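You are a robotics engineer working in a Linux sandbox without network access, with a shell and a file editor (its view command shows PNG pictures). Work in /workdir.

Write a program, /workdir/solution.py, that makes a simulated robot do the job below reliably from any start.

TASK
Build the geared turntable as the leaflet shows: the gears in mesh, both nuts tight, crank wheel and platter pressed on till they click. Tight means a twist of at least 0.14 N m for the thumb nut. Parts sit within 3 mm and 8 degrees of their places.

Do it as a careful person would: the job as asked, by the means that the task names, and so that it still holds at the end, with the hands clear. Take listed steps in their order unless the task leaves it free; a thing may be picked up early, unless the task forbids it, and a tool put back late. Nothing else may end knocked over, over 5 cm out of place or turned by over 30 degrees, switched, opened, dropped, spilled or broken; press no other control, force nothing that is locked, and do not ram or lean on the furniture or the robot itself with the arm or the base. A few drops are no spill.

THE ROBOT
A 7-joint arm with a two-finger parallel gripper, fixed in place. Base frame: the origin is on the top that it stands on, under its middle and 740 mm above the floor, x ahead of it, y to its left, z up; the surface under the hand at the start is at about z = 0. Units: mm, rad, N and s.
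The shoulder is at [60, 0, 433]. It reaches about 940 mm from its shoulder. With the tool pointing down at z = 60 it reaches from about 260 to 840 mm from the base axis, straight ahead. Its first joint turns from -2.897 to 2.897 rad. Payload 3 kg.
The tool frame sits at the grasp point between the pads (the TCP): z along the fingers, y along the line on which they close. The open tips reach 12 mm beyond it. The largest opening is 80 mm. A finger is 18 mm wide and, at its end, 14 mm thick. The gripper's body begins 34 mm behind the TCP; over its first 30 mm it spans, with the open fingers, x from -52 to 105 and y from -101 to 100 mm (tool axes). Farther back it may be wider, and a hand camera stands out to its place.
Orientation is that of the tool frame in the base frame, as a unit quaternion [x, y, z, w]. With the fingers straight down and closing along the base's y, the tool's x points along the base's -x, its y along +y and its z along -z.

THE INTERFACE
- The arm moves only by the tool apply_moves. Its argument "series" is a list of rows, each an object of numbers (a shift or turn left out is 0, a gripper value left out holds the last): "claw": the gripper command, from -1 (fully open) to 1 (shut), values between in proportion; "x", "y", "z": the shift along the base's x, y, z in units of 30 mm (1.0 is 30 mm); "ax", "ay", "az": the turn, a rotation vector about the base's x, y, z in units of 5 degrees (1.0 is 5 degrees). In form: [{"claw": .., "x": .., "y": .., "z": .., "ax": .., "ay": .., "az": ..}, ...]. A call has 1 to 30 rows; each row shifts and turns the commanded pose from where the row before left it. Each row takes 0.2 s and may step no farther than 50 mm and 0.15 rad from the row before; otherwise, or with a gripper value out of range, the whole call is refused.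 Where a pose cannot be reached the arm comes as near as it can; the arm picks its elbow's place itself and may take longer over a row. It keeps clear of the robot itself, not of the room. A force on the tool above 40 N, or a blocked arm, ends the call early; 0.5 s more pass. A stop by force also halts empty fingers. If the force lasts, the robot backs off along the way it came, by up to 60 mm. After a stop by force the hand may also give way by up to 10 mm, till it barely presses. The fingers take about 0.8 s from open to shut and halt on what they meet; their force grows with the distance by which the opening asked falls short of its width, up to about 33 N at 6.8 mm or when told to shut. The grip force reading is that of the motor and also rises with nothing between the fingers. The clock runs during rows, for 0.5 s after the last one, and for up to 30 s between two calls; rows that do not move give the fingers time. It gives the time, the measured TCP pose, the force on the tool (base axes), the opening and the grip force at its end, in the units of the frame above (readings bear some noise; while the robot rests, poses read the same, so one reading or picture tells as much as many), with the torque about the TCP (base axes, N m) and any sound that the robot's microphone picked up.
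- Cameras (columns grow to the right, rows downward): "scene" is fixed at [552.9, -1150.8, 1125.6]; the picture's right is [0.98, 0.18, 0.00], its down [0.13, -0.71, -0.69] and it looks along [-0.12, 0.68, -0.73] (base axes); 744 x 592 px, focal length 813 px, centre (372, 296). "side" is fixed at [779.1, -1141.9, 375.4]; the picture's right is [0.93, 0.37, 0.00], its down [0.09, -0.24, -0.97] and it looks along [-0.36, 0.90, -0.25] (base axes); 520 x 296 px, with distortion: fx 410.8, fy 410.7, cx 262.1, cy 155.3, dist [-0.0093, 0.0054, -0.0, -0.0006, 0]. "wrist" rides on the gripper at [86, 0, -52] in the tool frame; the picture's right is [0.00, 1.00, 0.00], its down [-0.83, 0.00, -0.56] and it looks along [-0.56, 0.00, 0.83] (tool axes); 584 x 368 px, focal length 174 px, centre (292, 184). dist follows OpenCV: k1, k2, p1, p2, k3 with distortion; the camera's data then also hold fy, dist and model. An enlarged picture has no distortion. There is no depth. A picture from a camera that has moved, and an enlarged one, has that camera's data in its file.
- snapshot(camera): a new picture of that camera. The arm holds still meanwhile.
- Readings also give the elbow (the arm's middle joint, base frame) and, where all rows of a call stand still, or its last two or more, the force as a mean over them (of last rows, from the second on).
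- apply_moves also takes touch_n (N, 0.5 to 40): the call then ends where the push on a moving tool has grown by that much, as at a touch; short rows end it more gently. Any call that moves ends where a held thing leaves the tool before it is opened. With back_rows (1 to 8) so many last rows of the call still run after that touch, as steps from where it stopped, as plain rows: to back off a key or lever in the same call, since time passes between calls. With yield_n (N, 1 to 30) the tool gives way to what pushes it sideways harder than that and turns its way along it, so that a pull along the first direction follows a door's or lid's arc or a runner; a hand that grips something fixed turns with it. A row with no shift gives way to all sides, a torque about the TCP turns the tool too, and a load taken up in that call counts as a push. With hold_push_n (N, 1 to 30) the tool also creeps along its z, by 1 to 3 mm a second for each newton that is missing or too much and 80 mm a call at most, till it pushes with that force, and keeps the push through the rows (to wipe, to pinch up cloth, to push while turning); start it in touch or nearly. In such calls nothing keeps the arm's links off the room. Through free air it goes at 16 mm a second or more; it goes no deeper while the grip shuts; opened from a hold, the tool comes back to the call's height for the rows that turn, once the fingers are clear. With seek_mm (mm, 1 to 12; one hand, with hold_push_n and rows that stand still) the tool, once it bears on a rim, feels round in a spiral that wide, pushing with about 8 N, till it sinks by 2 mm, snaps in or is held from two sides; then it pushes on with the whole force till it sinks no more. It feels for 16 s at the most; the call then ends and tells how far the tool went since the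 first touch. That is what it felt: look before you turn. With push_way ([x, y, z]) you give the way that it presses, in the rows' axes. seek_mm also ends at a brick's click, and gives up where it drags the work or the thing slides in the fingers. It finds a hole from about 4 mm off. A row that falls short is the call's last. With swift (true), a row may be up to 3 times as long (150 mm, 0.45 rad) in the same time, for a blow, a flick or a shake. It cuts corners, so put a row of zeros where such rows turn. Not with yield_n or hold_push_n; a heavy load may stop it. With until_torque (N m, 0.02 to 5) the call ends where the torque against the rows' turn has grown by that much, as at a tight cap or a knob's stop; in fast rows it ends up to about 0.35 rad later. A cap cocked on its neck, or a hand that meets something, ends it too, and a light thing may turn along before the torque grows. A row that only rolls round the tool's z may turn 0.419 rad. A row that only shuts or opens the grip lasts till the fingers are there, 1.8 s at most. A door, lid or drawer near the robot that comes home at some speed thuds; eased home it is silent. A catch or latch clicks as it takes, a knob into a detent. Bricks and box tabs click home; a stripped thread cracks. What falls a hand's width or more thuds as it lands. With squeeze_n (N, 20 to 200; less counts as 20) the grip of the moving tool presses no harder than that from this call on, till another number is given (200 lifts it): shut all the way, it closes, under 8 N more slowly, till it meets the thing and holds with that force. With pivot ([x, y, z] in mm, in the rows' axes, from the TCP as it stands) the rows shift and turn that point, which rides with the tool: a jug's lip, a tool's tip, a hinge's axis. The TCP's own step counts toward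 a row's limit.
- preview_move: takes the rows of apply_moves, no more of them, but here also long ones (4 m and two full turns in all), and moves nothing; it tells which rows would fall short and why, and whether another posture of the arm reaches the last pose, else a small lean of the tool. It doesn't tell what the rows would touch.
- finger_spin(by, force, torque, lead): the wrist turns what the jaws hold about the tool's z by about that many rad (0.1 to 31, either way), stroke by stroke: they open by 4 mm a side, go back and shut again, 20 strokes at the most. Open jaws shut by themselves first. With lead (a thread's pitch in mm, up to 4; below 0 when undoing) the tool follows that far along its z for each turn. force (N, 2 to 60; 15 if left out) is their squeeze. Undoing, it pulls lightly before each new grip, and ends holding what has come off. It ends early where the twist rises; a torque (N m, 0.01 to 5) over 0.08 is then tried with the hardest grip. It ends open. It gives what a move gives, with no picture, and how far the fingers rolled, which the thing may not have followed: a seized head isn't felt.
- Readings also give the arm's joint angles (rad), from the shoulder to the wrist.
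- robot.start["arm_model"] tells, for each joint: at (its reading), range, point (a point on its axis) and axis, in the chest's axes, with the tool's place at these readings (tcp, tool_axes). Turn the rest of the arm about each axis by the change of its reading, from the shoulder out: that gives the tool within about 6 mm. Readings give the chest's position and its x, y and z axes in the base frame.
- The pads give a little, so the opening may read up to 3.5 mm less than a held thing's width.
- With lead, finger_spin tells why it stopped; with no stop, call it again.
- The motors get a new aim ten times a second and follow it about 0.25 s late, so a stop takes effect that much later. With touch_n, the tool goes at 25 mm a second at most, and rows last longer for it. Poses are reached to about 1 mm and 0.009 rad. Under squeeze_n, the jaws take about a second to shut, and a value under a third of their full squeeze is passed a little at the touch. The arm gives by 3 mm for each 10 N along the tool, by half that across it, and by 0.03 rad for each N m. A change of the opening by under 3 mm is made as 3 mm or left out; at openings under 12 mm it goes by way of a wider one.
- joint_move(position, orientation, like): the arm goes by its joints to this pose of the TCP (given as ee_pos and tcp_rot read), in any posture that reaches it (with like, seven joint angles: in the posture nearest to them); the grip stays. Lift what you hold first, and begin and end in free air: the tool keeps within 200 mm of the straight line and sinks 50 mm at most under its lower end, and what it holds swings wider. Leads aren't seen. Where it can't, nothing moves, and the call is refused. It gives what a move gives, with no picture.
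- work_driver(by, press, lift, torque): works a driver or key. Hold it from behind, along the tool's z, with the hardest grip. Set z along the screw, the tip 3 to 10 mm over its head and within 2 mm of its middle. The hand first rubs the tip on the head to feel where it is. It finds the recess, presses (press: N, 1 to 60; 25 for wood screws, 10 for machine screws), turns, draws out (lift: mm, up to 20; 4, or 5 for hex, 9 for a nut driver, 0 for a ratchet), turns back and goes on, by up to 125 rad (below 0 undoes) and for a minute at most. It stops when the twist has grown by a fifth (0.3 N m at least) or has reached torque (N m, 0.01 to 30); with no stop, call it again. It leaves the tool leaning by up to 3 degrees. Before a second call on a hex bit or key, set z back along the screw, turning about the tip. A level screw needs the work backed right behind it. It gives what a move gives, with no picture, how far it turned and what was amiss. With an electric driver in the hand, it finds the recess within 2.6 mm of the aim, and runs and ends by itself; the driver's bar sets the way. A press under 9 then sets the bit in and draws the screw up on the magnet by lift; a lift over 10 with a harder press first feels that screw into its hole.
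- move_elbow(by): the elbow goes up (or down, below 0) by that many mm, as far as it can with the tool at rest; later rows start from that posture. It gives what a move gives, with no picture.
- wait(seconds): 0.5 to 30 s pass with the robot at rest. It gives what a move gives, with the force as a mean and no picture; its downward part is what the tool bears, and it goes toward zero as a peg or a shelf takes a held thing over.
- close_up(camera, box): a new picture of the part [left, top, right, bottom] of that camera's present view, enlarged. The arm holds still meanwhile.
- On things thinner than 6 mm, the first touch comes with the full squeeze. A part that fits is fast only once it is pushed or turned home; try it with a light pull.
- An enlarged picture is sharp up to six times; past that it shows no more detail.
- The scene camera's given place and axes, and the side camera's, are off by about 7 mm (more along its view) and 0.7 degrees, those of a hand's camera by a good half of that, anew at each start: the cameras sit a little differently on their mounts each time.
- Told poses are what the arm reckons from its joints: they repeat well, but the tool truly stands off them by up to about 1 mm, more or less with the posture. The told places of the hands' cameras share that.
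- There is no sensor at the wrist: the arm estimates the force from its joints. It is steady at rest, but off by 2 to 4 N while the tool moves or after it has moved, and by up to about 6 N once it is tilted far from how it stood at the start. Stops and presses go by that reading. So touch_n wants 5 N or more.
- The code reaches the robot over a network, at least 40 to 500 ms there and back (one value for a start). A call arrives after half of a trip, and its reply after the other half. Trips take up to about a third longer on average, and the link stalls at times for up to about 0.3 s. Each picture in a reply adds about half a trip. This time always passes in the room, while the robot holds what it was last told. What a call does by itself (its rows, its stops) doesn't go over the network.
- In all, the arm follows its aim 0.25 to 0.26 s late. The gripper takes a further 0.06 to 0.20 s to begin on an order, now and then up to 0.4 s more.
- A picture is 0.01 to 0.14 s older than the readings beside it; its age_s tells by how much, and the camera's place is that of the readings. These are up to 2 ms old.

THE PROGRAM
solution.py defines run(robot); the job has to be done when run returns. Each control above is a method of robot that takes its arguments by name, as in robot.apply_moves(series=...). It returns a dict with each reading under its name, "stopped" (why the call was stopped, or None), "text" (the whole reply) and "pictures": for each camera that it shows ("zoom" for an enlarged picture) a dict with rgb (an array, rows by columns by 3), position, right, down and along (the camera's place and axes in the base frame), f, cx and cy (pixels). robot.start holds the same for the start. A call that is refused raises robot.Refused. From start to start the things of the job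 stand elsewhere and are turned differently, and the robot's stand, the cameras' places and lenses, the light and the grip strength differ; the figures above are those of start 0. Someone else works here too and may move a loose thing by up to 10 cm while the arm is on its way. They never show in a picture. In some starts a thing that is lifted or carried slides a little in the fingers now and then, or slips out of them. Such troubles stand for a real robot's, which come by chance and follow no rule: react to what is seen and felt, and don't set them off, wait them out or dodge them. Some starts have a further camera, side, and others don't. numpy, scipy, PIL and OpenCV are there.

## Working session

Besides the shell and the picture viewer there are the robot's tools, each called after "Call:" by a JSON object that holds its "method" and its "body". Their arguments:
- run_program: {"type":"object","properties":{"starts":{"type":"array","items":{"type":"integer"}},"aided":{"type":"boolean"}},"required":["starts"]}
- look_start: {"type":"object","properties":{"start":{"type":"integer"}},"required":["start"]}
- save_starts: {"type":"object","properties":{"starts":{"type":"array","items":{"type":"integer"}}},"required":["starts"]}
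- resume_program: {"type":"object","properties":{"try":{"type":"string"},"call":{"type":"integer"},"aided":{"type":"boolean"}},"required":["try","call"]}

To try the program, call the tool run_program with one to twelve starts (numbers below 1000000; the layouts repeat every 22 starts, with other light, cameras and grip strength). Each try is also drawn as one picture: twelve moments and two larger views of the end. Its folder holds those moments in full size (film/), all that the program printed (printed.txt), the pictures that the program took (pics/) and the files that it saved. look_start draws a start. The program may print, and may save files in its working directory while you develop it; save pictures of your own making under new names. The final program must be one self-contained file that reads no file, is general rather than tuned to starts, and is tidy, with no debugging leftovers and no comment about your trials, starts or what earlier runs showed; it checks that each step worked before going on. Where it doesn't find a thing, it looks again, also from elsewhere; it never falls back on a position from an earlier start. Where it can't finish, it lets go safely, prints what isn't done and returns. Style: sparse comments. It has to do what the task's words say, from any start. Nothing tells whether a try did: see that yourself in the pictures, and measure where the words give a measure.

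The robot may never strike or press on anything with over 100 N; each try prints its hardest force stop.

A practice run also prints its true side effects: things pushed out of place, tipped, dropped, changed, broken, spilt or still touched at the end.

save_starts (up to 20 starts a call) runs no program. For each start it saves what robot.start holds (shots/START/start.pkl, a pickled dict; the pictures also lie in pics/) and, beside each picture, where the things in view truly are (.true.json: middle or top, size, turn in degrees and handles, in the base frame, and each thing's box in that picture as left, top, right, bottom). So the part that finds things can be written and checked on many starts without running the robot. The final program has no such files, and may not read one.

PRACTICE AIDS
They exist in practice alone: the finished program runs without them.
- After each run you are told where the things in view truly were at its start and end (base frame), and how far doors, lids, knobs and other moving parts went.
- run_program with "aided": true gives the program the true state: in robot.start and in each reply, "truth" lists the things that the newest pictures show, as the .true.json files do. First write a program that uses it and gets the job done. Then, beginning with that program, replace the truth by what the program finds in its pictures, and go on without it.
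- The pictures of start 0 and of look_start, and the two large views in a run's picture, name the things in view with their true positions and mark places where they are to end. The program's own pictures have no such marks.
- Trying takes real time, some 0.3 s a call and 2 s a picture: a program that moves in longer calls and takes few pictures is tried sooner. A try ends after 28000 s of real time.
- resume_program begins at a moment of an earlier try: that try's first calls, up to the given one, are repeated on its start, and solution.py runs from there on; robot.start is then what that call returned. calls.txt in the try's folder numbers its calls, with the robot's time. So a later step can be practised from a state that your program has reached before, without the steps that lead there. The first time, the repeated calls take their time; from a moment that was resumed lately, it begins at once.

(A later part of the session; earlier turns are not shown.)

```bash
cd /workdir; ls; wc -l src/*.py dev/*.py; ls runs 2>/dev/null | tail -5
```

```text
dev
pics
runs
shots
solution.py
src
start0
   254 src/a_core.py
   202 src/b_view.py
   198 src/c_parts.py
   199 src/d_site.py
   139 src/e_plan.py
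   163 src/ef_fallen.py
   351 src/f_bench.py
   318 src/g_build.py
    13 src/h_run.py
     5 dev/build.py
    43 dev/collect.py
    28 dev/data.py
     5 dev/ed.py
    19 dev/exp1.py
    29 dev/exp2.py
     5 dev/exp3.py
    22 dev/exp4.py
    24 dev/exp5.py
     5 dev/exp6.py
    56 dev/exp7.py
    41 dev/exp8.py
    42 dev/exp9.py
     7 dev/keep.py
    18 dev/leaf.py
     9 dev/lg.py
  1837 dev/lib.py
    16 dev/m1.py
    56 dev/m2.py
    39 dev/m3.py
     8 dev/main1.py
    31 dev/main2.py
    38 dev/main3.py
    45 dev/main4.py
    15 dev/sheet.py
     8 dev/st.py
     9 dev/state.py
    19 dev/t1.py
    18 dev/t10.py
    11 dev/t11.py
    17 dev/t12.py
    41 dev/t13.py
    13 dev/t14.py
    11 dev/t15.py
    16 dev/t16.py
    15 dev/t17.py
    21 dev/t18.py
    13 dev/t19.py
    17 dev/t2.py
    16 dev/t20.py
    14 dev/t21.py
    16 dev/t22.py
    14 dev/t23.py
    12 dev/t24.py
    34 dev/t25.py
     9 dev/t26.py
    18 dev/t3.py
     7 dev/t4.py
    17 dev/t5.py
    17 dev/t6.py
    14 dev/t7.py
    13 dev/t8.py
    35 dev/t9.py
    63 dev/trace.py
    51 dev/vis0.py
  4859 total
036_start2
036_start20
036_start5
036_start6
036_start8
```

```bash
cd /workdir; cat src/a_core.py src/b_view.py
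```

```text
"""Builds the geared turntable in the order of the leaflet. Units: mm, rad, N."""
import contextlib
import itertools
from dataclasses import dataclass

import cv2
import numpy as np
from scipy.optimize import least_squares
from scipy.spatial.transform import Rotation

PI = np.pi
DEG = PI / 180
UP = np.array([0.0, 0.0, 1.0])
FLIP = np.diag([1.0, -1.0, -1.0])
SHOULDER = np.array([60.0, 0.0, 433.0])
TIP = 12.0
LEAST_STRETCH, MOST_STRETCH = 216.0, 716.0


class Trouble(Exception):
    """A step did not work."""


class Missing(Trouble):
    """A thing was looked for in vain."""


def norm(v, axis=None):
    return np.linalg.norm(v, axis=axis)


def unit(v):
    return np.asarray(v, float) / norm(v)


def wrap(angle, period=2 * PI):
    return (angle + period / 2) % period - period / 2


def turn(vector):
    return Rotation.from_rotvec(vector).as_matrix()


def turn_of(matrix):
    return Rotation.from_matrix(matrix).as_rotvec()


def about_z(angle):
    c, s = np.cos(angle), np.sin(angle)
    return np.array([[c, -s, 0], [s, c, 0], [0, 0, 1.0]])


def level(angle):
    return np.array([np.cos(angle), np.sin(angle), 0.0])


def bearing_of(v):
    return np.arctan2(v[1], v[0])


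def at_height(p, z):
    return np.array([p[0], p[1], z], float)


def swing(a, b):
    """The shortest turn from direction a to direction b."""
    axis = np.cross(a, b)
    s = norm(axis)
    if s < 1e-9:
        return np.zeros(3) if np.dot(a, b) > 0 else PI * unit(np.cross(a, [0.6, 0.8, 0.1]))
    return axis / s * np.arctan2(s, np.dot(a, b))


def azimuth(p):
    return bearing_of(p - SHOULDER)


def tool_axes(heading, lean=0.0):
    """Fingers down, camera side towards heading; a positive lean raises the camera side."""
    return about_z(heading) @ FLIP @ turn([0, lean, 0])


def split(R):
    tilt = swing(-UP, R[:, 2])
    return bearing_of(turn(-tilt) @ R[:, 0]), tilt


def wrist_roll(p, heading):
    """How far the wrist is rolled from where the camera faces the robot."""
    return wrap(heading - azimuth(p) - 225 * DEG) + 45 * DEG


@dataclass
class Pose:
    p: np.ndarray
    R: np.ndarray

    def __call__(self, points):
        return np.asarray(points, float) @ self.R.T + self.p

    def local(self, points):
        return (np.asarray(points, float) - self.p) @ self.R

    def __matmul__(self, other):
        return Pose(self(other.p), self.R @ other.R)

    def inverse(self):
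        return Pose(-self.p @ self.R, self.R.T)

    def shifted(self, by):
        return Pose(self.p + by, self.R)

    def raised_to(self, z):
        return Pose(at_height(self.p, z), self.R)

    @property
    def yaw(self):
        return bearing_of(self.R[:, 0])

    @property
    def tilt(self):
        return np.arccos(np.clip(self.R[2, 2], -1, 1))


def flat_pose(x, y, z, yaw):
    return Pose(np.array([x, y, z], float), about_z(yaw))


def outward(p):
    return level(azimuth(p))


def wrist_centre(pose):
    z = pose.R[:, 2]
    return pose.p - 210 * z - 88 * unit(outward(pose.p) - z * (z @ outward(pose.p)))


def stretch(pose):
    """The distance from the shoulder to the wrist, which the elbow's range bounds."""
    return norm(wrist_centre(pose) - SHOULDER)


def within_reach(pose):
    """The pose, pushed away from the robot as far as the folded elbow needs."""
    while stretch(pose) < LEAST_STRETCH:
        pose = pose.shifted(outward(pose.p) * 0.5)
    return pose


def between(a, b, shares):
    """Tool poses on the way from a to b: round the robot, and rolled the way that the wrist allows."""
    (h0, t0), (h1, t1) = split(a.R), split(b.R)
    sweep = wrap(azimuth(b.p) - azimuth(a.p))
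    roll = wrap(h1 - h0)
    if abs(roll) > 25 * DEG or abs(sweep) > 10 * DEG:
        roll = sweep + wrist_roll(b.p, h1) - wrist_roll(a.p, h0)
    end, t1 = SHOULDER + about_z(-sweep) @ (b.p - SHOULDER), about_z(-sweep) @ t1
    return [within_reach(Pose(SHOULDER + about_z(s * sweep) @ (a.p + s * (end - a.p) - SHOULDER),
                              turn(about_z(s * sweep) @ (t0 + s * (t1 - t0))) @ tool_axes(h0 + s * roll)))
            for s in shares]


class Arm:
    """Keeps track of the commanded and the measured pose."""

    def __init__(self, robot):
        self.robot = robot
        self.heard = ""
        self.read(robot.start)
        self.aim = self.pose

    def read(self, reply):
        self.reply = reply
        self.pose = Pose(np.array(reply["ee_pos"], float), Rotation.from_quat(reply["tcp_rot"]).as_matrix())
        self.force = np.array(reply.get("mean force", reply["wrist_force"]), float)
        self.width = reply["gripper_width"]
        self.stopped = reply["stopped"]
        self.heard += str(reply.get("heard", ""))

    def call(self, name, **options):
        try:
            self.read(getattr(self.robot, name)(**options))
        except self.robot.Refused as refusal:
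            raise Trouble(f"{name} was refused ({refusal})") from refusal
        return self.reply

    def rows(self, poses):
        """The rows through these poses, rounded as the controller rounds them, and where they end."""
        rows, at = [], self.aim
        for pose in poses:
            shift, twist = (pose.p - at.p).round(1), turn_of(pose.R @ at.R.T).round(3)
            rows.append(dict(zip(("x", "y", "z", "ax", "ay", "az"), np.r_[shift / 30, twist / (5 * DEG)].tolist())))
            at = Pose(at.p + shift, turn(twist) @ at.R)
        return rows, at

    def follow(self, poses, rest=0, **options):
        """Runs through the poses, one a row. Returns False where the arm was stopped on the way."""
        poses = list(poses) + [poses[-1]] * rest
        for k in range(0, len(poses), 30):
            start, chunk = self.aim, poses[k:k + 30]
            rows, end = self.rows(chunk)
            self.call("apply_moves", series=rows, **options)
            self.aim = end
            if self.stopped or "hold_push_n" in options or "yield_n" in options:
                self.aim = self.pose
            if self.stopped and "on the row's line" in self.stopped and norm(chunk[-1].p - start.p) > 1e-6:
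                way = unit(chunk[-1].p - start.p)
                self.aim = Pose(start.p + way * ((self.pose.p - start.p) @ way), start.R)
            if self.stopped:
                return False
        return True

    def line(self, goal, speed=170.0, rest=0, **options):
        way = between(self.aim, goal, np.linspace(0, 1, 13))
        need = max(max(norm(b.p - a.p) / (0.2 * speed), norm(turn_of(b.R @ a.R.T)) / 0.135) for a, b in zip(way, way[1:]))
        count = max(1, int(np.ceil(12 * need)))
        paces = np.r_[0.4, np.ones(count - 1), 0.6, 0.2] if count > 1 and speed > 30 else np.ones(count)
        return self.follow(between(self.aim, goal, np.cumsum(paces) / paces.sum()), rest, **options)

    def settle(self, goal, within=0.35, tries=4):
        """Closes the loop on the measured pose."""
        for _ in range(tries):
            shift, twist = goal.p - self.pose.p, turn_of(goal.R @ self.pose.R.T)
            if norm(shift[:2]) < within and abs(shift[2]) < 2 * within and norm(twist) < 0.006:
                break
            if norm(shift) > 12 or norm(twist) > 0.12:
                raise Trouble("the arm does not get to its aim")
            gain = 1.0 if norm(shift) > 1.5 else 0.6
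            self.follow([Pose(self.aim.p + gain * shift, turn(twist * 0.7) @ self.aim.R)], rest=2)
        self.aim = goal

    def roll(self, by, rate=0.4):
        count = int(np.ceil(abs(by) / rate))
        return not count or self.follow([Pose(self.aim.p, self.aim.R @ about_z(by * k / count)) for k in range(1, count + 1)])

    def unwind(self):
        """Rolls the wrist away from the ends of its range."""
        roll, (low, high) = self.reply["joint angles"][6], self.robot.start["arm_model"]["range"][6]
        self.roll(np.clip(roll, low + 0.7, high - 0.7) - roll, 0.14)

    def open_to(self, width, squeeze=200):
        """A stop by force halts the fingers, so they are told again."""
        for _ in range(2):
            self.call("apply_moves", series=[{"claw": float(np.clip(1 - width / 40, -1, 1))}], squeeze_n=squeeze)
            if not self.stopped:
                return
            self.aim = self.pose

    def reaches(self, goals):
        poses = [pose for a, b in zip([self.aim] + goals, goals) for pose in between(a, b, np.arange(1, 6) / 5)]
        try:
            return "every row is in reach" in self.robot.preview_move(series=self.rows(poses)[0])["text"]
        except self.robot.Refused:
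            return False


# ---------------------------------------------------------------- pictures

WRIST_MOUNT = Pose(np.array([86.3, 0.0, -52.0]),
                   np.array([[0, -0.8271, -0.5621], [1, 0, 0], [0, -0.5621, 0.8271]]))


class View:
    """A picture with the pose of its camera (axes: right, down, along)."""

    def __init__(self, picture, camera, tool=None, width=80.0):
        self.rgb = picture["rgb"]
        self.f = picture["f"]
        self.centre = np.array([picture["cx"], picture["cy"]]) - 0.5
        self.size = np.array(self.rgb.shape[1::-1])
        self.camera, self.tool, self.width = camera, tool, width
        self.smooth = cv2.GaussianBlur(self.rgb.astype(np.float32), (0, 0), 0.8)
        self.tone = 20 * np.sqrt(self.smooth + 6)

    def project(self, points):
        d = self.camera.local(points)
        return d[..., :2] / np.maximum(d[..., 2:], 1.0) * self.f + self.centre

    def on_plane(self, pixels, z):
        uv = (np.asarray(pixels, float) - self.centre) / self.f
        ray = np.concatenate([uv, np.ones(uv.shape[:-1] + (1,))], -1) @ self.camera.R.T
        return self.camera.p + ray * ((z - self.camera.p[2]) / np.minimum(ray[..., 2:], -0.02))

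    def shows(self, points, margin=0):
        uv = self.project(points)
        return np.all((uv >= margin) & (uv <= self.size - 1 - margin), axis=-1)

    def scale(self, point):
        """Pixels per mm at that point."""
        return self.f / max(self.camera.local(point)[2], 1.0)

    def shrunk(self, factor):
        cx, cy = factor * (self.centre + 0.5)
        rgb = cv2.resize(self.rgb, None, fx=factor, fy=factor, interpolation=cv2.INTER_AREA)
        return View(dict(rgb=rgb, f=factor * self.f, cx=cx, cy=cy), self.camera, self.tool, self.width)


def sample(image, pixels):
    """Values of an image at any array of pixel places; zero outside."""
    flat = pixels.reshape(-1, 2).astype(np.float32)
    grid = np.pad(flat, ((0, -len(flat) % 1024), (0, 0))).reshape(-1, 1024, 2)
    values = cv2.remap(image, grid[..., 0], grid[..., 1], cv2.INTER_LINEAR)
    return values.reshape((-1,) + image.shape[2:])[:len(flat)].reshape(pixels.shape[:-1] + image.shape[2:])


def fixed_view(picture):
    u, _, vt = np.linalg.svd(np.array([picture[k] for k in ("right", "down", "along")]).T)
    return View(picture, Pose(np.array(picture["position"], float), u @ vt))


def tints(view):
    """Per pixel: red over green, blue over green and brightness, all as logarithms."""
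    r, g, b = np.log(view.smooth + 10).transpose(2, 0, 1)
    return np.dstack([r - g, b - g, (r + g + b) / 3])


def wood_tint(tint):
    """The tint of the table top: the commonest of the wooden ones."""
    t = tint[::3, ::3].reshape(-1, 3)
    wooden = t[(t[:, 0] - t[:, 1] > 0.24) & (t[:, 0] - t[:, 1] < 0.85) & (t[:, 0] > 0) & (t[:, 0] < 0.4) & (t[:, 2] > 3.9)]
    if len(wooden) < 50:
        return np.array([0.15, -0.27, 5.1])
    middle = np.median(wooden, axis=0)
    for _ in range(3):
        near = wooden[norm((wooden - middle) * [1, 1, 0.2], axis=1) < 0.1]
        middle = np.median(near, axis=0) if len(near) else middle
    return middle


def ramp(x, low, high):
    return np.clip((x - low) / (high - low), 0, 1).astype(np.float32)


def colours(view):
    """Soft masks of the kit's colours, judged against the table top in the same picture."""
    if not hasattr(view, "masks"):
        tint = tints(view)
        u, v, light = (tint - wood_tint(tint)).transpose(2, 0, 1)
        red = ramp(u, 0.14, 0.3) * ramp(u + v, 0.08, 0.28)
        green = ramp(u, -0.3, -0.5) * ramp(v, 0.3, 0.15)
        blue = ramp(v, 0.42, 0.62)
        gold = ramp(v, -0.16, -0.32) * (1 - red) * (1 - green)
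        plain = (1 - red) * (1 - green) * (1 - blue) * (1 - gold)
        neutral = plain * np.maximum(ramp(light, -0.6, -0.95), ramp(v - u, 0.17, 0.3))
        view.masks = dict(red=red, green=green, blue=blue, gold=gold, neutral=neutral, wood=plain - neutral)
    return view.masks


class Eyes:
    """Takes pictures; the hand camera's mount is corrected once it has been calibrated."""

    def __init__(self, robot, arm):
        self.robot, self.arm = robot, arm
        self.mount = WRIST_MOUNT
        self.wrist = View(robot.start["pictures"]["wrist"], None)
        self.fixed = {name: fixed_view(p) for name, p in robot.start["pictures"].items() if name != "wrist"}

    def enlarge(self, name, whole, points):
        low, high = np.zeros(2), whole.size
        if points is not None:
            uv = whole.project(points) + 0.5
            low, high = np.clip(uv.min(0), 0, whole.size), np.clip(uv.max(0), 0, whole.size)
            half = np.maximum(high - low, whole.size / 6) / 2
            middle = np.clip((low + high) / 2, half, whole.size - half)
            low, high = middle - half, middle + half
        box = [int(round(v)) for v in (*low, *high)]
        return self.robot.close_up(camera=name, box=box)["pictures"]["zoom"]

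    def look(self, points=None):
        """A picture from the hand that holds these points."""
        self.wrist.camera = self.arm.pose @ self.mount
        return View(self.enlarge("wrist", self.wrist, points), self.wrist.camera, self.arm.pose, self.arm.width)

    def look_from(self, name, points=None):
        return fixed_view(self.enlarge(name, self.fixed[name], points))


def box_around(p, radius, low, high):
    return np.array([(p[0] + radius * np.cos(a), p[1] + radius * np.sin(a), z)
                     for a in np.arange(8) * PI / 4 for z in (low, high)])


# ---------------------------------------------------------------- edges

def circle(radius, z, x=0.0, count=None):
    """Edge samples: each row holds a point and the edge's direction there."""
    a = np.linspace(0, 2 * PI, count or int(np.clip(5 * radius, 16, 72)), endpoint=False)
    c, s, o = np.cos(a), np.sin(a), np.zeros_like(a)
    return np.stack([x + radius * c, radius * s, z + o, -s, c, o], 1)


def polygon(corners, step, corner=1.5):
    rows = []
    for a, b in zip(corners, np.roll(corners, -1, 0)):
        length = norm(b - a)
        inset = min(0.25, corner / length)
        count = int(max(1, round(length / step)))
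        rows += [np.r_[a + s * (b - a), unit(b - a)] for s in (np.linspace(inset, 1 - inset, count) if count > 1 else [0.5])]
    return np.array(rows)


def rectangle(middle, a, b, step, corner=1.5):
    return polygon(middle + np.array([(-a, -b, 0), (a, -b, 0), (a, b, 0), (-a, b, 0)]), step, corner)


def moved(edges, pose):
    return np.hstack([pose(edges[:, :3]), edges[:, 3:] @ pose.R.T])


def image_edges(view, edges):
    """Pixel places and unit normals of edge samples."""
    uv = view.project(edges[..., :3])
    t = view.project(edges[..., :3] + 0.05 * edges[..., 3:]) - uv
    t /= np.maximum(norm(t, axis=-1)[..., None], 1e-9)
    return uv, np.stack([t[..., 1], -t[..., 0]], -1)


def grain(view):
    if not hasattr(view, "noise"):
        view.noise = float(np.median(norm(np.diff(view.tone[::2], axis=1), axis=2))) + 0.15
    return view.noise


def nearest_edges(view, edges, reach):
    """Searches across each edge sample; gives the places found, the normals and which ones are sound."""
    uv, n = image_edges(view, edges)
    offsets = np.arange(-reach - 1, reach + 1.01, 0.5)
    line = uv[:, None] + n[:, None] * offsets[None, :, None]
    profile = sum(sample(view.tone, line + k * n[:, None, ::-1] * (1, -1)) for k in (-1.5, 0, 1.5)) / 3
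    slope, offsets = norm(profile[:, 2:] - profile[:, :-2], axis=2), offsets[1:-1]
    peak = (slope[:, 1:-1] >= slope[:, :-2]) & (slope[:, 1:-1] > slope[:, 2:])
    merit = np.sqrt(slope[:, 1:-1]) * peak * np.exp(-0.5 * (offsets[1:-1] / reach) ** 2)
    i, k = np.arange(len(uv)), np.argmax(merit, 1) + 1
    a, b, c = slope[i, k - 1], slope[i, k], slope[i, k + 1]
    offset = offsets[k] + 0.25 * np.clip((a - c) / np.minimum(a - 2 * b + c, -1e-6), -1, 1)
    sound = peak[i, k - 1] & (b > 2 * grain(view)) & view.shows(edges[:, :3], reach + 3)
    return uv + n * offset[:, None], n, sound


def ridges(view, blur):
    """Thin edges as a field of doubled angles, about 1 long on an edge and spread by blur pixels."""
    if not hasattr(view, "thin"):
        gx, gy = (cv2.Sobel(view.tone, cv2.CV_32F, *d, scale=0.125) for d in ((1, 0), (0, 1)))
        a, b = (cv2.GaussianBlur(v.sum(2), (0, 0), 0.7) for v in (gx * gx - gy * gy, 2 * gx * gy))
        power, angle = np.hypot(a, b), np.arctan2(b, a) / 2
        grid, step = np.dstack(np.meshgrid(*map(np.arange, view.size))), np.dstack([np.cos(angle), np.sin(angle)])
        crest = (power >= sample(power, grid + step)) & (power > sample(power, grid - step))
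        view.thin = np.dstack([a, b]) * (crest / (power + (2 * grain(view)) ** 2))[..., None]
    return cv2.GaussianBlur(view.thin.astype(np.float32), (0, 0), blur) * 2.5 * blur


def agreement(view, field, edges, shifts=np.zeros((1, 3))):
    """For each shift, how well the edge samples lie on edges of the picture (0 to about 1)."""
    nx, ny = image_edges(view, edges)[1].T
    found = sample(field, view.project(edges[None, :, :3] + shifts[:, None]))
    return np.clip(found[..., 0] * (nx * nx - ny * ny) + found[..., 1] * 2 * nx * ny, -0.3, 1).mean(1)
```

```bash
cd /workdir; cat src/c_parts.py src/d_site.py
```

```text
# ---------------------------------------------------------------- parts

@dataclass
class Grip:
    """Height of the TCP on the part, the part's width there, and the turns and offsets that are allowed."""
    z: float
    width: float
    turn: float = 0.0
    period: float = 0.0
    slides: tuple = (0,)
    shifts: tuple = (0,)
    cost: float = 0.0


@dataclass(eq=False)
class Kind:
    """Solids are upright cylinders (x, radius, low, high); walls are those whose sides show as edges."""
    name: str
    colour: str
    solids: list
    edges: np.ndarray
    walls: list
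    period: float
    grips: list

    def __post_init__(self):
        self.height = max(high for _, _, _, high in self.solids)
        self.radius = max(abs(x) + r for x, r, _, _ in self.solids)
        self.hull = np.vstack([circle(r, z, x, 16)[:, :3] for x, r, *zs in self.solids for z in zs])
        self.reversible = len({solid[1:] for solid in self.solids}) == 1


def teeth(count, z, phase=0.0):
    tip, root = count + 2.0, count - 2.4
    flanks = [(count - 1.4, 1.45, -0.05), (count + 0.8, 1.0, -0.4)] if count > 12 else [(10.7, 1.2, 0.1), (13.0, 0.9, -0.42)]
    tooth = [(r, s * half, z, *unit([1, s * slant, 0])) for r, half, slant in flanks for s in (-1, 1)]
    tooth = np.vstack([tooth, [tip, 0, z, 0, 1, 0], circle(root, z, count=2 * count)[1]])
    return np.vstack([moved(tooth, flat_pose(0, 0, 0, phase + 2 * PI * k / count)) for k in range(count)])


def hexagon(top):
    def corners(radius, z):
        return np.array([at_height(radius * level(a), z) for a in (np.arange(6) + 0.5) * PI / 3])
    return polygon(corners(4.6, top), 1.5)


def tube(name, colour, radius, bore, height, grip_z, shifts=(0,)):
    body = [(0, radius, 0, height)]
    return Kind(name, colour, body, np.vstack([circle(radius, height), circle(bore, height)]), body, 0,
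                [Grip(grip_z, 2 * radius, slides=(0, -3, 3), shifts=shifts)])


WIDE_SLIDES = (0, -6, 6, -11, 11, -15, 15)
WHEEL_GRIP = Grip(13.5, 51.6, 7.5 * DEG, 15 * DEG, WIDE_SLIDES, cost=12)
BEARING = tube("thrust bearing", "neutral", 9.5, 4.2, 7, 13.3, (0, -7, 7, -14, 14))
SHORT_SPACER = tube("short spacer", "neutral", 7, 4.2, 16, 18)
LONG_SPACER = tube("long spacer", "green", 7, 4.2, 25, 23.5)
PILLAR = tube("pillar", "neutral", 7, 3.3, 35, 30)
NUT = Kind("thumb nut", "gold", [(0, 7.5, 0, 2), (0, 9.6, 2, 11)], np.vstack([circle(9.53, 11), circle(3.3, 11)]),
           [(0, 9.7, 2, 11)], 0, [Grip(13.7, 19.4, slides=(0, -3, 3), shifts=(0, -7, 7, -14, 14))])
DRIVE_GEAR = Kind("drive gear", "red", [(0, 14, 0, 8), (0, 7, 8, 36), (0, 5.3, 36, 47)],
                  np.vstack([teeth(12, 8), hexagon(47)]), [(0, 7, 8, 36)], 60 * DEG, [Grip(32, 14)])
DOUBLE_GEAR = Kind("double gear", "gold", [(0, 26, 0, 8), (0, 14, 8, 17)],
                   np.vstack([teeth(24, 8), teeth(12, 17, 22.5 * DEG), circle(4.2, 17)]), [],
                   30 * DEG, [Grip(21.5, 27.2, 7.5 * DEG, 30 * DEG), WHEEL_GRIP])
PLATTER_GEAR = Kind("platter gear", "blue", [(0, 26, 0, 8), (0, 7, 8, 18), (0, 5.3, 18, 29)],
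                    np.vstack([teeth(24, 8), hexagon(29)]), [(0, 7, 8, 18)], 60 * DEG, [Grip(21.5, 14), WHEEL_GRIP])
CRANK = Kind("crank wheel", "red", [(0, 10, 0, 12), (0, 23.6, 12, 20), (16, 4.5, 20, 39)],
             circle(23.5, 20), [(16, 4.5, 20, 38)], 2 * PI, [Grip(22, 48, slides=WIDE_SLIDES)])
PLATTER = Kind("platter", "blue", [(0, 10, 0, 12), (0, 28.6, 12, 19.4), (0, 26, 19, 20)],
               np.vstack([circle(28.5, 19.4), circle(26, 20)]), [], 0, [Grip(22, 58, slides=WIDE_SLIDES)])
BRIDGE_HOLES = [(s * x, r) for x, r in ((18.25, 4.5), (54.75, 7.6), (92.75, 3.5)) for s in (-1, 1)]
BRIDGE = Kind("bridge", "neutral", [(x, 13, 0, 6) for x in np.linspace(-90, 90, 19)],
              np.vstack([rectangle(6 * UP, 103, 13, 6)] + [circle(r, 6, x, 16) for x, r in BRIDGE_HOLES]), [],
              PI, [Grip(11, 26, 0, PI, (0, -10, 10, -20, 20), (0, -7, 7, -14, 14))])
SMALL_KINDS = [BEARING, SHORT_SPACER, LONG_SPACER, PILLAR, NUT, DRIVE_GEAR, DOUBLE_GEAR, PLATTER_GEAR, CRANK, PLATTER]


@dataclass(eq=False)
class Thing:
    kind: Kind
    pose: Pose
    merit: float = 0.0

    @property
    def middle(self):
        return self.pose(UP * self.kind.height / 2)

    @property
    def bodies(self):
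        return self.pose(self.kind.hull).reshape(len(self.kind.solids), -1, 3)

    def surround(self, margin):
        """Points that frame the thing in a picture."""
        return (self.pose(self.kind.hull)[:, None] + margin * np.vstack([np.eye(3), -np.eye(3)])).reshape(-1, 3)

    def distance(self, points):
        """How far each point is outside the thing; below zero inside."""
        p, solids = self.pose.local(points)[..., None, :], np.array(self.kind.solids, float)
        sideways = np.hypot(p[..., 0] - solids[:, 0], p[..., 1]) - solids[:, 1]
        return np.maximum(sideways, np.maximum(solids[:, 2] - p[..., 2], p[..., 2] - solids[:, 3])).min(-1)


def in_hand_shape(points, width):
    """Which points (tool axes) lie within the fingers or the gripper's body."""
    x, y, z = abs(points[..., 0]), abs(points[..., 1]) - width / 2, points[..., 2]
    out = np.clip(-0.7 * (z + 5), 0, 12)
    return ((x < 10.5) & (y > out - 0.5) & (y < 15.5 + out) & (z < TIP + 0.5)) | ((z < -33) & (x < 22))


def outline(view, thing, others=()):
    """The thing's edge samples, in its own axes, that the camera can see."""
    eye, rows = thing.pose.local(view.camera.p), [thing.kind.edges]
    for x, radius, low, high in thing.kind.walls:
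        way, span = eye[:2] - (x, 0), np.arange(low + 1.5, high - 1, 1.5)
        if norm(way) > 1.5 * radius:
            for side in (-1, 1):
                foot = radius * level(bearing_of(way) + side * np.arccos(radius / norm(way))) + (x, 0, 0)
                rows.append(np.array([np.r_[at_height(foot, z), UP] for z in span]).reshape(-1, 6))
            rows.append(circle(radius, low, x)[::2])
    edges = np.vstack(rows)
    points = thing.pose(edges[:, :3])
    ways = view.camera.p - points
    rays = points[:, None] + (ways / norm(ways, axis=1)[:, None])[:, None] * np.geomspace(0.8, 110, 36)[:, None]
    hidden = np.any([(other.distance(rays) < (-0.2 if other is thing else 0.5)).any(1) for other in (thing, *others)], 0)
    if view.tool:
        hidden |= in_hand_shape(view.tool.local(rays), view.width).any(1)
    return edges[~hidden & view.shows(points, 4)]


def nudged(pose, change, frame):
    """The pose shifted and turned about its own origin, both along the axes of frame."""
    return Pose(pose.p + frame @ change[:3], turn(frame @ change[3:]) @ pose.R)


def grid_of(*axes):
    return np.array(list(itertools.product(*axes)), float)


def steps(half, step):
    return np.arange(-(half // step), half // step + 1) * step


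def refine(views, thing, freedom, frame=np.eye(3), others=(), reaches=(1.2, 0.7, 0.4)):
    """Fits the pose to the edges nearby; freedom gives how far each of the six changes may be expected to go."""
    freedom, x = np.array(freedom, float), np.zeros(6)
    for reach in reaches:
        now, found = Thing(thing.kind, nudged(thing.pose, x * freedom, frame)), []
        for view in views:
            edges, scale = outline(view, now, others), view.scale(now.middle)
            if len(edges) > 5:
                places, normals, sound = nearest_edges(view, moved(edges, now.pose), max(2.0, reach * scale))
                found.append((view, edges[sound, :3], places[sound], normals[sound] / (0.5 + 0.08 * scale)))

        def residuals(y):
            pose = nudged(thing.pose, y * freedom, frame)
            misses = np.concatenate([[0]] + [((view.project(pose(p)) - q) * n).sum(1) for view, p, q, n in found])
            return np.r_[np.sign(misses) * np.sqrt(np.log1p(misses ** 2)), y]
        x = least_squares(residuals, x, method="lm", max_nfev=120, ftol=1e-4).x
    fitted = Thing(thing.kind, nudged(thing.pose, x * freedom, frame))
    seen = [(view, moved(edges, fitted.pose)) for view in views for edges in [outline(view, fitted, others)] if len(edges)]
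    total = sum(len(edges) * agreement(view, ridges(view, 1 + 0.08 * view.scale(fitted.middle)), edges)[0] for view, edges in seen)
    fitted.merit = total / max(sum(len(edges) for _, edges in seen), 0.3 * len(thing.kind.edges))
    return fitted


def match(view, thing, shifts, turns, freedom, frame=np.eye(3), others=()):
    """Tries all shifts and turns on the picture's edges, then refines the best few."""
    field, trials = ridges(view, max(1.0, 0.45 * view.scale(thing.middle))), []
    shifts = shifts @ frame.T
    for twist in turns:
        turned = Thing(thing.kind, nudged(thing.pose, np.r_[0, 0, 0, twist], frame))
        edges = outline(view, turned, others)
        if len(edges) > 5:
            scores = agreement(view, field, moved(edges, turned.pose), shifts)
            for _ in range(2):
                best = np.argmax(scores)
                trials.append((scores[best], turned.pose.shifted(shifts[best])))
                scores[norm(shifts - shifts[best], axis=1) < 2] = -1
    trials.sort(key=lambda trial: -trial[0])
    fits = [refine([view], Thing(thing.kind, pose), freedom, frame, others)
            for score, pose in trials[:4] if score >= 0.8 * trials[0][0]]
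    return max(fits, key=lambda fit: fit.merit, default=Thing(thing.kind, thing.pose))


def yaws_of(kind):
    """Turns about the axis that cover the part's symmetry."""
    step = {CRANK: 4 * DEG, DRIVE_GEAR: 4 * DEG}.get(kind, 2.5 * DEG)
    return grid_of([0], [0], np.arange(0, max(kind.period, step / 2), step))


def match_standing(view, thing, spread=7.0):
    """The exact place of a part that stands on the table."""
    shifts = grid_of(steps(spread, 0.8), steps(spread, 0.8), [0])
    turns = grid_of([0], [0], steps(4 * DEG, 0.4 * DEG)) if thing.kind is BRIDGE else yaws_of(thing.kind)
    return match(view, thing, shifts, turns, [3, 3, 0.1, 0, 0, 0.1 * (thing.kind.period > 0)])


# ---------------------------------------------------------------- base and leaflet

PLATE_TOP, REST_TOP = 10.0, 12.0
MARKS = {"red": np.array([-54.75, -34.5, PLATE_TOP]), "blue": np.array([54.75, -34.5, PLATE_TOP])}


def patch(x0, x1, y0, y1, z, step):
    x, y = np.meshgrid(np.arange(x0 + step / 2, x1, step), np.arange(y0 + step / 2, y1, step))
    return np.stack([x.ravel(), y.ravel(), np.full(x.size, z)], 1)


def frame_around(a, b, z, step):
    """Points on the outline of a rectangle with half sides a and b."""
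    x, y = np.arange(-a, a, step), np.arange(-b, b, step)
    return np.array([(u, s * b, z) for u in x for s in (-1, 1)] + [(s * a, u, z) for u in y for s in (-1, 1)], float)


def blobs(mask, least=4):
    """Pixel lists of the connected patches of a soft mask."""
    count, labels, stats, _ = cv2.connectedComponentsWithStats((mask > 0.5).astype(np.uint8))
    found = []
    for k in range(1, count):
        x, y, w, h, area = stats[k]
        if area >= least:
            found.append(np.argwhere(labels[y:y + h, x:x + w] == k)[:, ::-1] + (x, y))
    return found


def mark_places(view, colour):
    """Middles of the patches that have the size and shape of a mark on the plate."""
    places = []
    for pixels in blobs(colours(view)[colour]):
        points = view.on_plane(pixels, PLATE_TOP)
        (x, y), sides, _ = cv2.minAreaRect(points[:, :2].astype(np.float32))
        if 18 < max(sides) < 40 and min(sides) < 13:
            places.append(np.array([x, y, PLATE_TOP]))
    return places


def find_base(view):
    """The base's pose, from its two marks on a dark plate that has table all round it."""
    masks = colours(view)
    plate, around = patch(-104, 104, -28, 34, PLATE_TOP, 8), frame_around(124, 54, 0, 8)
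    best, best_score = None, 1.0
    for red, blue in itertools.product(mark_places(view, "red"), mark_places(view, "blue")):
        if abs(norm(blue - red) - 109.5) < 12:
            R = about_z(bearing_of(blue - red))
            pose = Pose(at_height((red + blue) / 2 + R @ [0, 34.5, 0], 0), R)
            score = sample(masks["neutral"], view.project(pose(plate))).mean() + sample(masks["wood"], view.project(pose(around))).mean()
            if score > best_score:
                best, best_score = pose, score
    return best


POSTS = [(-92.75, 63.8), (-54.75, 43.0), (-18.25, 55.0), (18.25, 55.0), (54.75, 43.0), (92.75, 63.8)]
MARK_EDGES = np.vstack([rectangle(middle, 15, 2.5, 2.0) for middle in MARKS.values()])
TIP_EDGES = np.vstack([circle(2.0 if abs(x) > 90 else 2.5, z, x, 12) for x, z in POSTS])
PLATE_EDGES = rectangle(8.7 * UP, 111.5, 39.6, 5, corner=6)
BASE = Kind("base", "neutral",
            [(x, 3 if abs(x) > 90 else 4, PLATE_TOP, z) for x, z in POSTS] + [(x, 42, 0, 8.5) for x in steps(75, 25)],
            np.vstack([MARK_EDGES, TIP_EDGES, PLATE_EDGES]), [], 2 * PI, [])


def calibrate(views, base):
    """Solves for the hand camera's mount and the base's pose from several views of the base."""
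    def unpack(x):
        mount = WRIST_MOUNT @ Pose(x[:3], turn(x[3:6]))
        for view in views:
            view.camera = view.tool @ mount
        return mount, flat_pose(*x[6:])

    def solve(misses, x):
        def residuals(y):
            return np.r_[misses(unpack(y)[1]), y[:3] / 8, y[3:6] / 0.015, y[8] / 3]
        return least_squares(residuals, x, loss="cauchy", f_scale=0.8, x_scale="jac").x

    x = np.r_[np.zeros(6), base.p, base.yaw]
    unpack(x)
    seen = [(view, MARKS[colour], view.project(place)) for view in views for colour in MARKS
            for place in mark_places(view, colour)
            if norm(place - base(MARKS[colour])) < 22 and view.shows(box_around(place, 17, 10, 10)[[0, 4, 8, 12]]).all()]
    if len(seen) < 5:
        raise Trouble("the base's marks are not seen")
    x = solve(lambda pose: np.concatenate([(v.project(pose(p)) - uv) / 4 for v, p, uv in seen]), x)
    both = np.vstack([MARK_EDGES, TIP_EDGES])
    for model, reach in ((MARK_EDGES, 5), (MARK_EDGES, 3), (both, 4), (both, 2.5), (both, 2)):
        pose = unpack(x)[1]
        found = [nearest_edges(view, moved(model, pose), reach) for view in views]

        def misses(pose):
            points = pose(model[:, :3])
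            return np.concatenate([((v.project(points) - q) * n).sum(1)[ok] for v, (q, n, ok) in zip(views, found)])
        x = solve(misses, x)
    mount, base = unpack(x)
    if np.median(abs(misses(base))) > 0.8 or norm(x[:3]) > 15:
        raise Trouble("the hand camera's calibration does not fit")
    return mount, base


BOARD_HALF, BOARD_RISE = 210.0, np.array([0.0, 0.454, 0.891])


def clear_of_hand(view, points):
    """Which points are in the picture and not behind the open fingers."""
    if view.tool is None:
        return view.shows(points)
    x, y, z = np.moveaxis(view.tool.local(points) - WRIST_MOUNT.p, -1, 0)
    return view.shows(points) & (z > 0) & ((x > -1.05 * z) | ((abs(y) < 0.5 * z) & (x > -2.5 * z)))


def find_leaflet(views, base):
    """The middle of the board's lower edge: a pale border with table beside and in front of it."""
    def border(inset):
        foot = [(x, 0, 0) + inset * (BOARD_RISE if inset > 0 else np.array([0, 1, 0])) for x in np.arange(-200, 201, 20)]
        return np.array(foot + [(s * (BOARD_HALF - inset), 0, 0) + h * BOARD_RISE for s in (-1, 1) for h in range(10, 100, 12)])

    def merits(trials):
        c, s = np.cos(trials[:, 2:]), np.sin(trials[:, 2:])
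        inner, outer = (base(np.dstack([trials[:, :1] + c * x - s * y, trials[:, 1:2] + s * x + c * y, z + 0 * c]))
                        for x, y, z in (border(5).T, border(-6).T))
        total, count = 0, 20
        for view in views:
            seen, wood = clear_of_hand(view, inner) & clear_of_hand(view, outer), colours(view)["wood"]
            step = sample(wood, view.project(outer)) - sample(wood, view.project(inner))
            total, count = total + (step * seen).sum(1), count + seen.sum(1)
        return total / count

    best = np.array([0, 230, 0])
    for trials in (grid_of(steps(260, 10), steps(90, 6), steps(24 * DEG, 2 * DEG)),
                   grid_of(steps(16, 2), steps(8, 1), steps(2 * DEG, 0.4 * DEG))):
        scores = merits(best + trials)
        best = best + trials[scores > scores.max() - 0.01].mean(0)
    return base @ flat_pose(best[0], best[1], 0, best[2]) if scores.max() > 0.35 else None


def extent(points, way):
    along = points @ np.array([way, np.cross(UP, way)]).T
    return (along.max(0) + along.min(0)) / 2, along.max(0) - along.min(0)


def colour_fits(kind, share):
    if kind is PLATTER:
        return share["blue"] > 0.08 and share["neutral"] > 0.25
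    return share[kind.colour] > 0.35


def sight(view, kind, pixels, floor):
    """The pose in which the part's silhouette covers these pixels, and by how many mm it misses them."""
    plane = floor + kind.height / 2
    points = view.on_plane(pixels, plane)
    place, yaw = at_height(points.mean(0), floor), 0.0
    way = unit(at_height(place - view.camera.p + 0.01, 0))
    hull = kind.hull[:64] if kind is CRANK else kind.hull
    if kind is BRIDGE:
        way = np.linalg.svd(points - points.mean(0), full_matrices=False)[2][0]
        yaw = bearing_of(way)
    middle, size = extent(points, way)
    for _ in range(2):
        model_middle, model_size = extent(view.on_plane(view.project(flat_pose(*place, yaw)(hull)), plane), way)
        place = place + (middle - model_middle) @ np.array([way, np.cross(UP, way)])
    return flat_pose(*place, yaw), abs(size - model_size) * (0.6, 1)


def shade(view):
    """How much paler each pixel is than its surroundings."""
    light = np.clip(tints(view)[..., 2] * 70 - 150, 0, 255).astype(np.uint8)
    return (light - cv2.medianBlur(light, 2 * int(view.f / 14) + 1).astype(float)) / 70


def spots(view):
    return ramp(abs(shade(view)), 0.08, 0.22)


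def sightings(view):
    """Patches on the table that have the colour and the size of a part; the small grey ones may show by shade alone."""
    masks, found = colours(view), []
    layers = [masks[k] for k in ("red", "green", "blue", "gold", "neutral")] + [1 - masks["wood"], spots(view)]
    for layer, pixels in ((layer, pixels) for layer in layers for pixels in blobs(layer, 8)):
        place = view.on_plane(pixels.mean(0), 10)
        scale, span = view.scale(place), np.ptp(view.on_plane(pixels, 10), axis=0).max()
        if not 9 < span < 230 or place[2] > 11 or pixels.min() < 1 or (pixels.max(0) > view.size - 2).any():
            continue
        rim = cv2.convexHull(pixels.astype(np.int32))[:, 0]
        inside = np.zeros(view.size[::-1], np.uint8)
        cv2.fillConvexPoly(inside, rim, 1)
        gap = cv2.distanceTransform(1 - inside, cv2.DIST_L2, 3)
        around = masks["wood"][(gap > 1 + 1.5 * scale) & (gap < 3 + 5 * scale)].mean()
        share = {k: mask[inside > 0].mean() for k, mask in masks.items()}
        for kind, floor in [(kind, 0.0) for kind in SMALL_KINDS] + [(BRIDGE, REST_TOP), (BRIDGE, 0.0)]:
            faint = kind in (BEARING, SHORT_SPACER) and layer is layers[-1] and share["neutral"] + share["wood"] > 0.8
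            if around > 0.5 and (faint or colour_fits(kind, share)):
                pose, miss = sight(view, kind, pixels, floor)
                slack = 3.0 + 1.5 / scale + 0.12 * kind.radius + 6 * (kind is BRIDGE)
                merit = around * np.exp(-0.5 * (norm(miss) / slack) ** 2) * (0.6 if faint else 1)
                if merit > 0.07 and clear_of_hand(view, pose.p):
                    found.append(Thing(kind, pose, merit))
    return sorted(found, key=lambda thing: -thing.merit)
```

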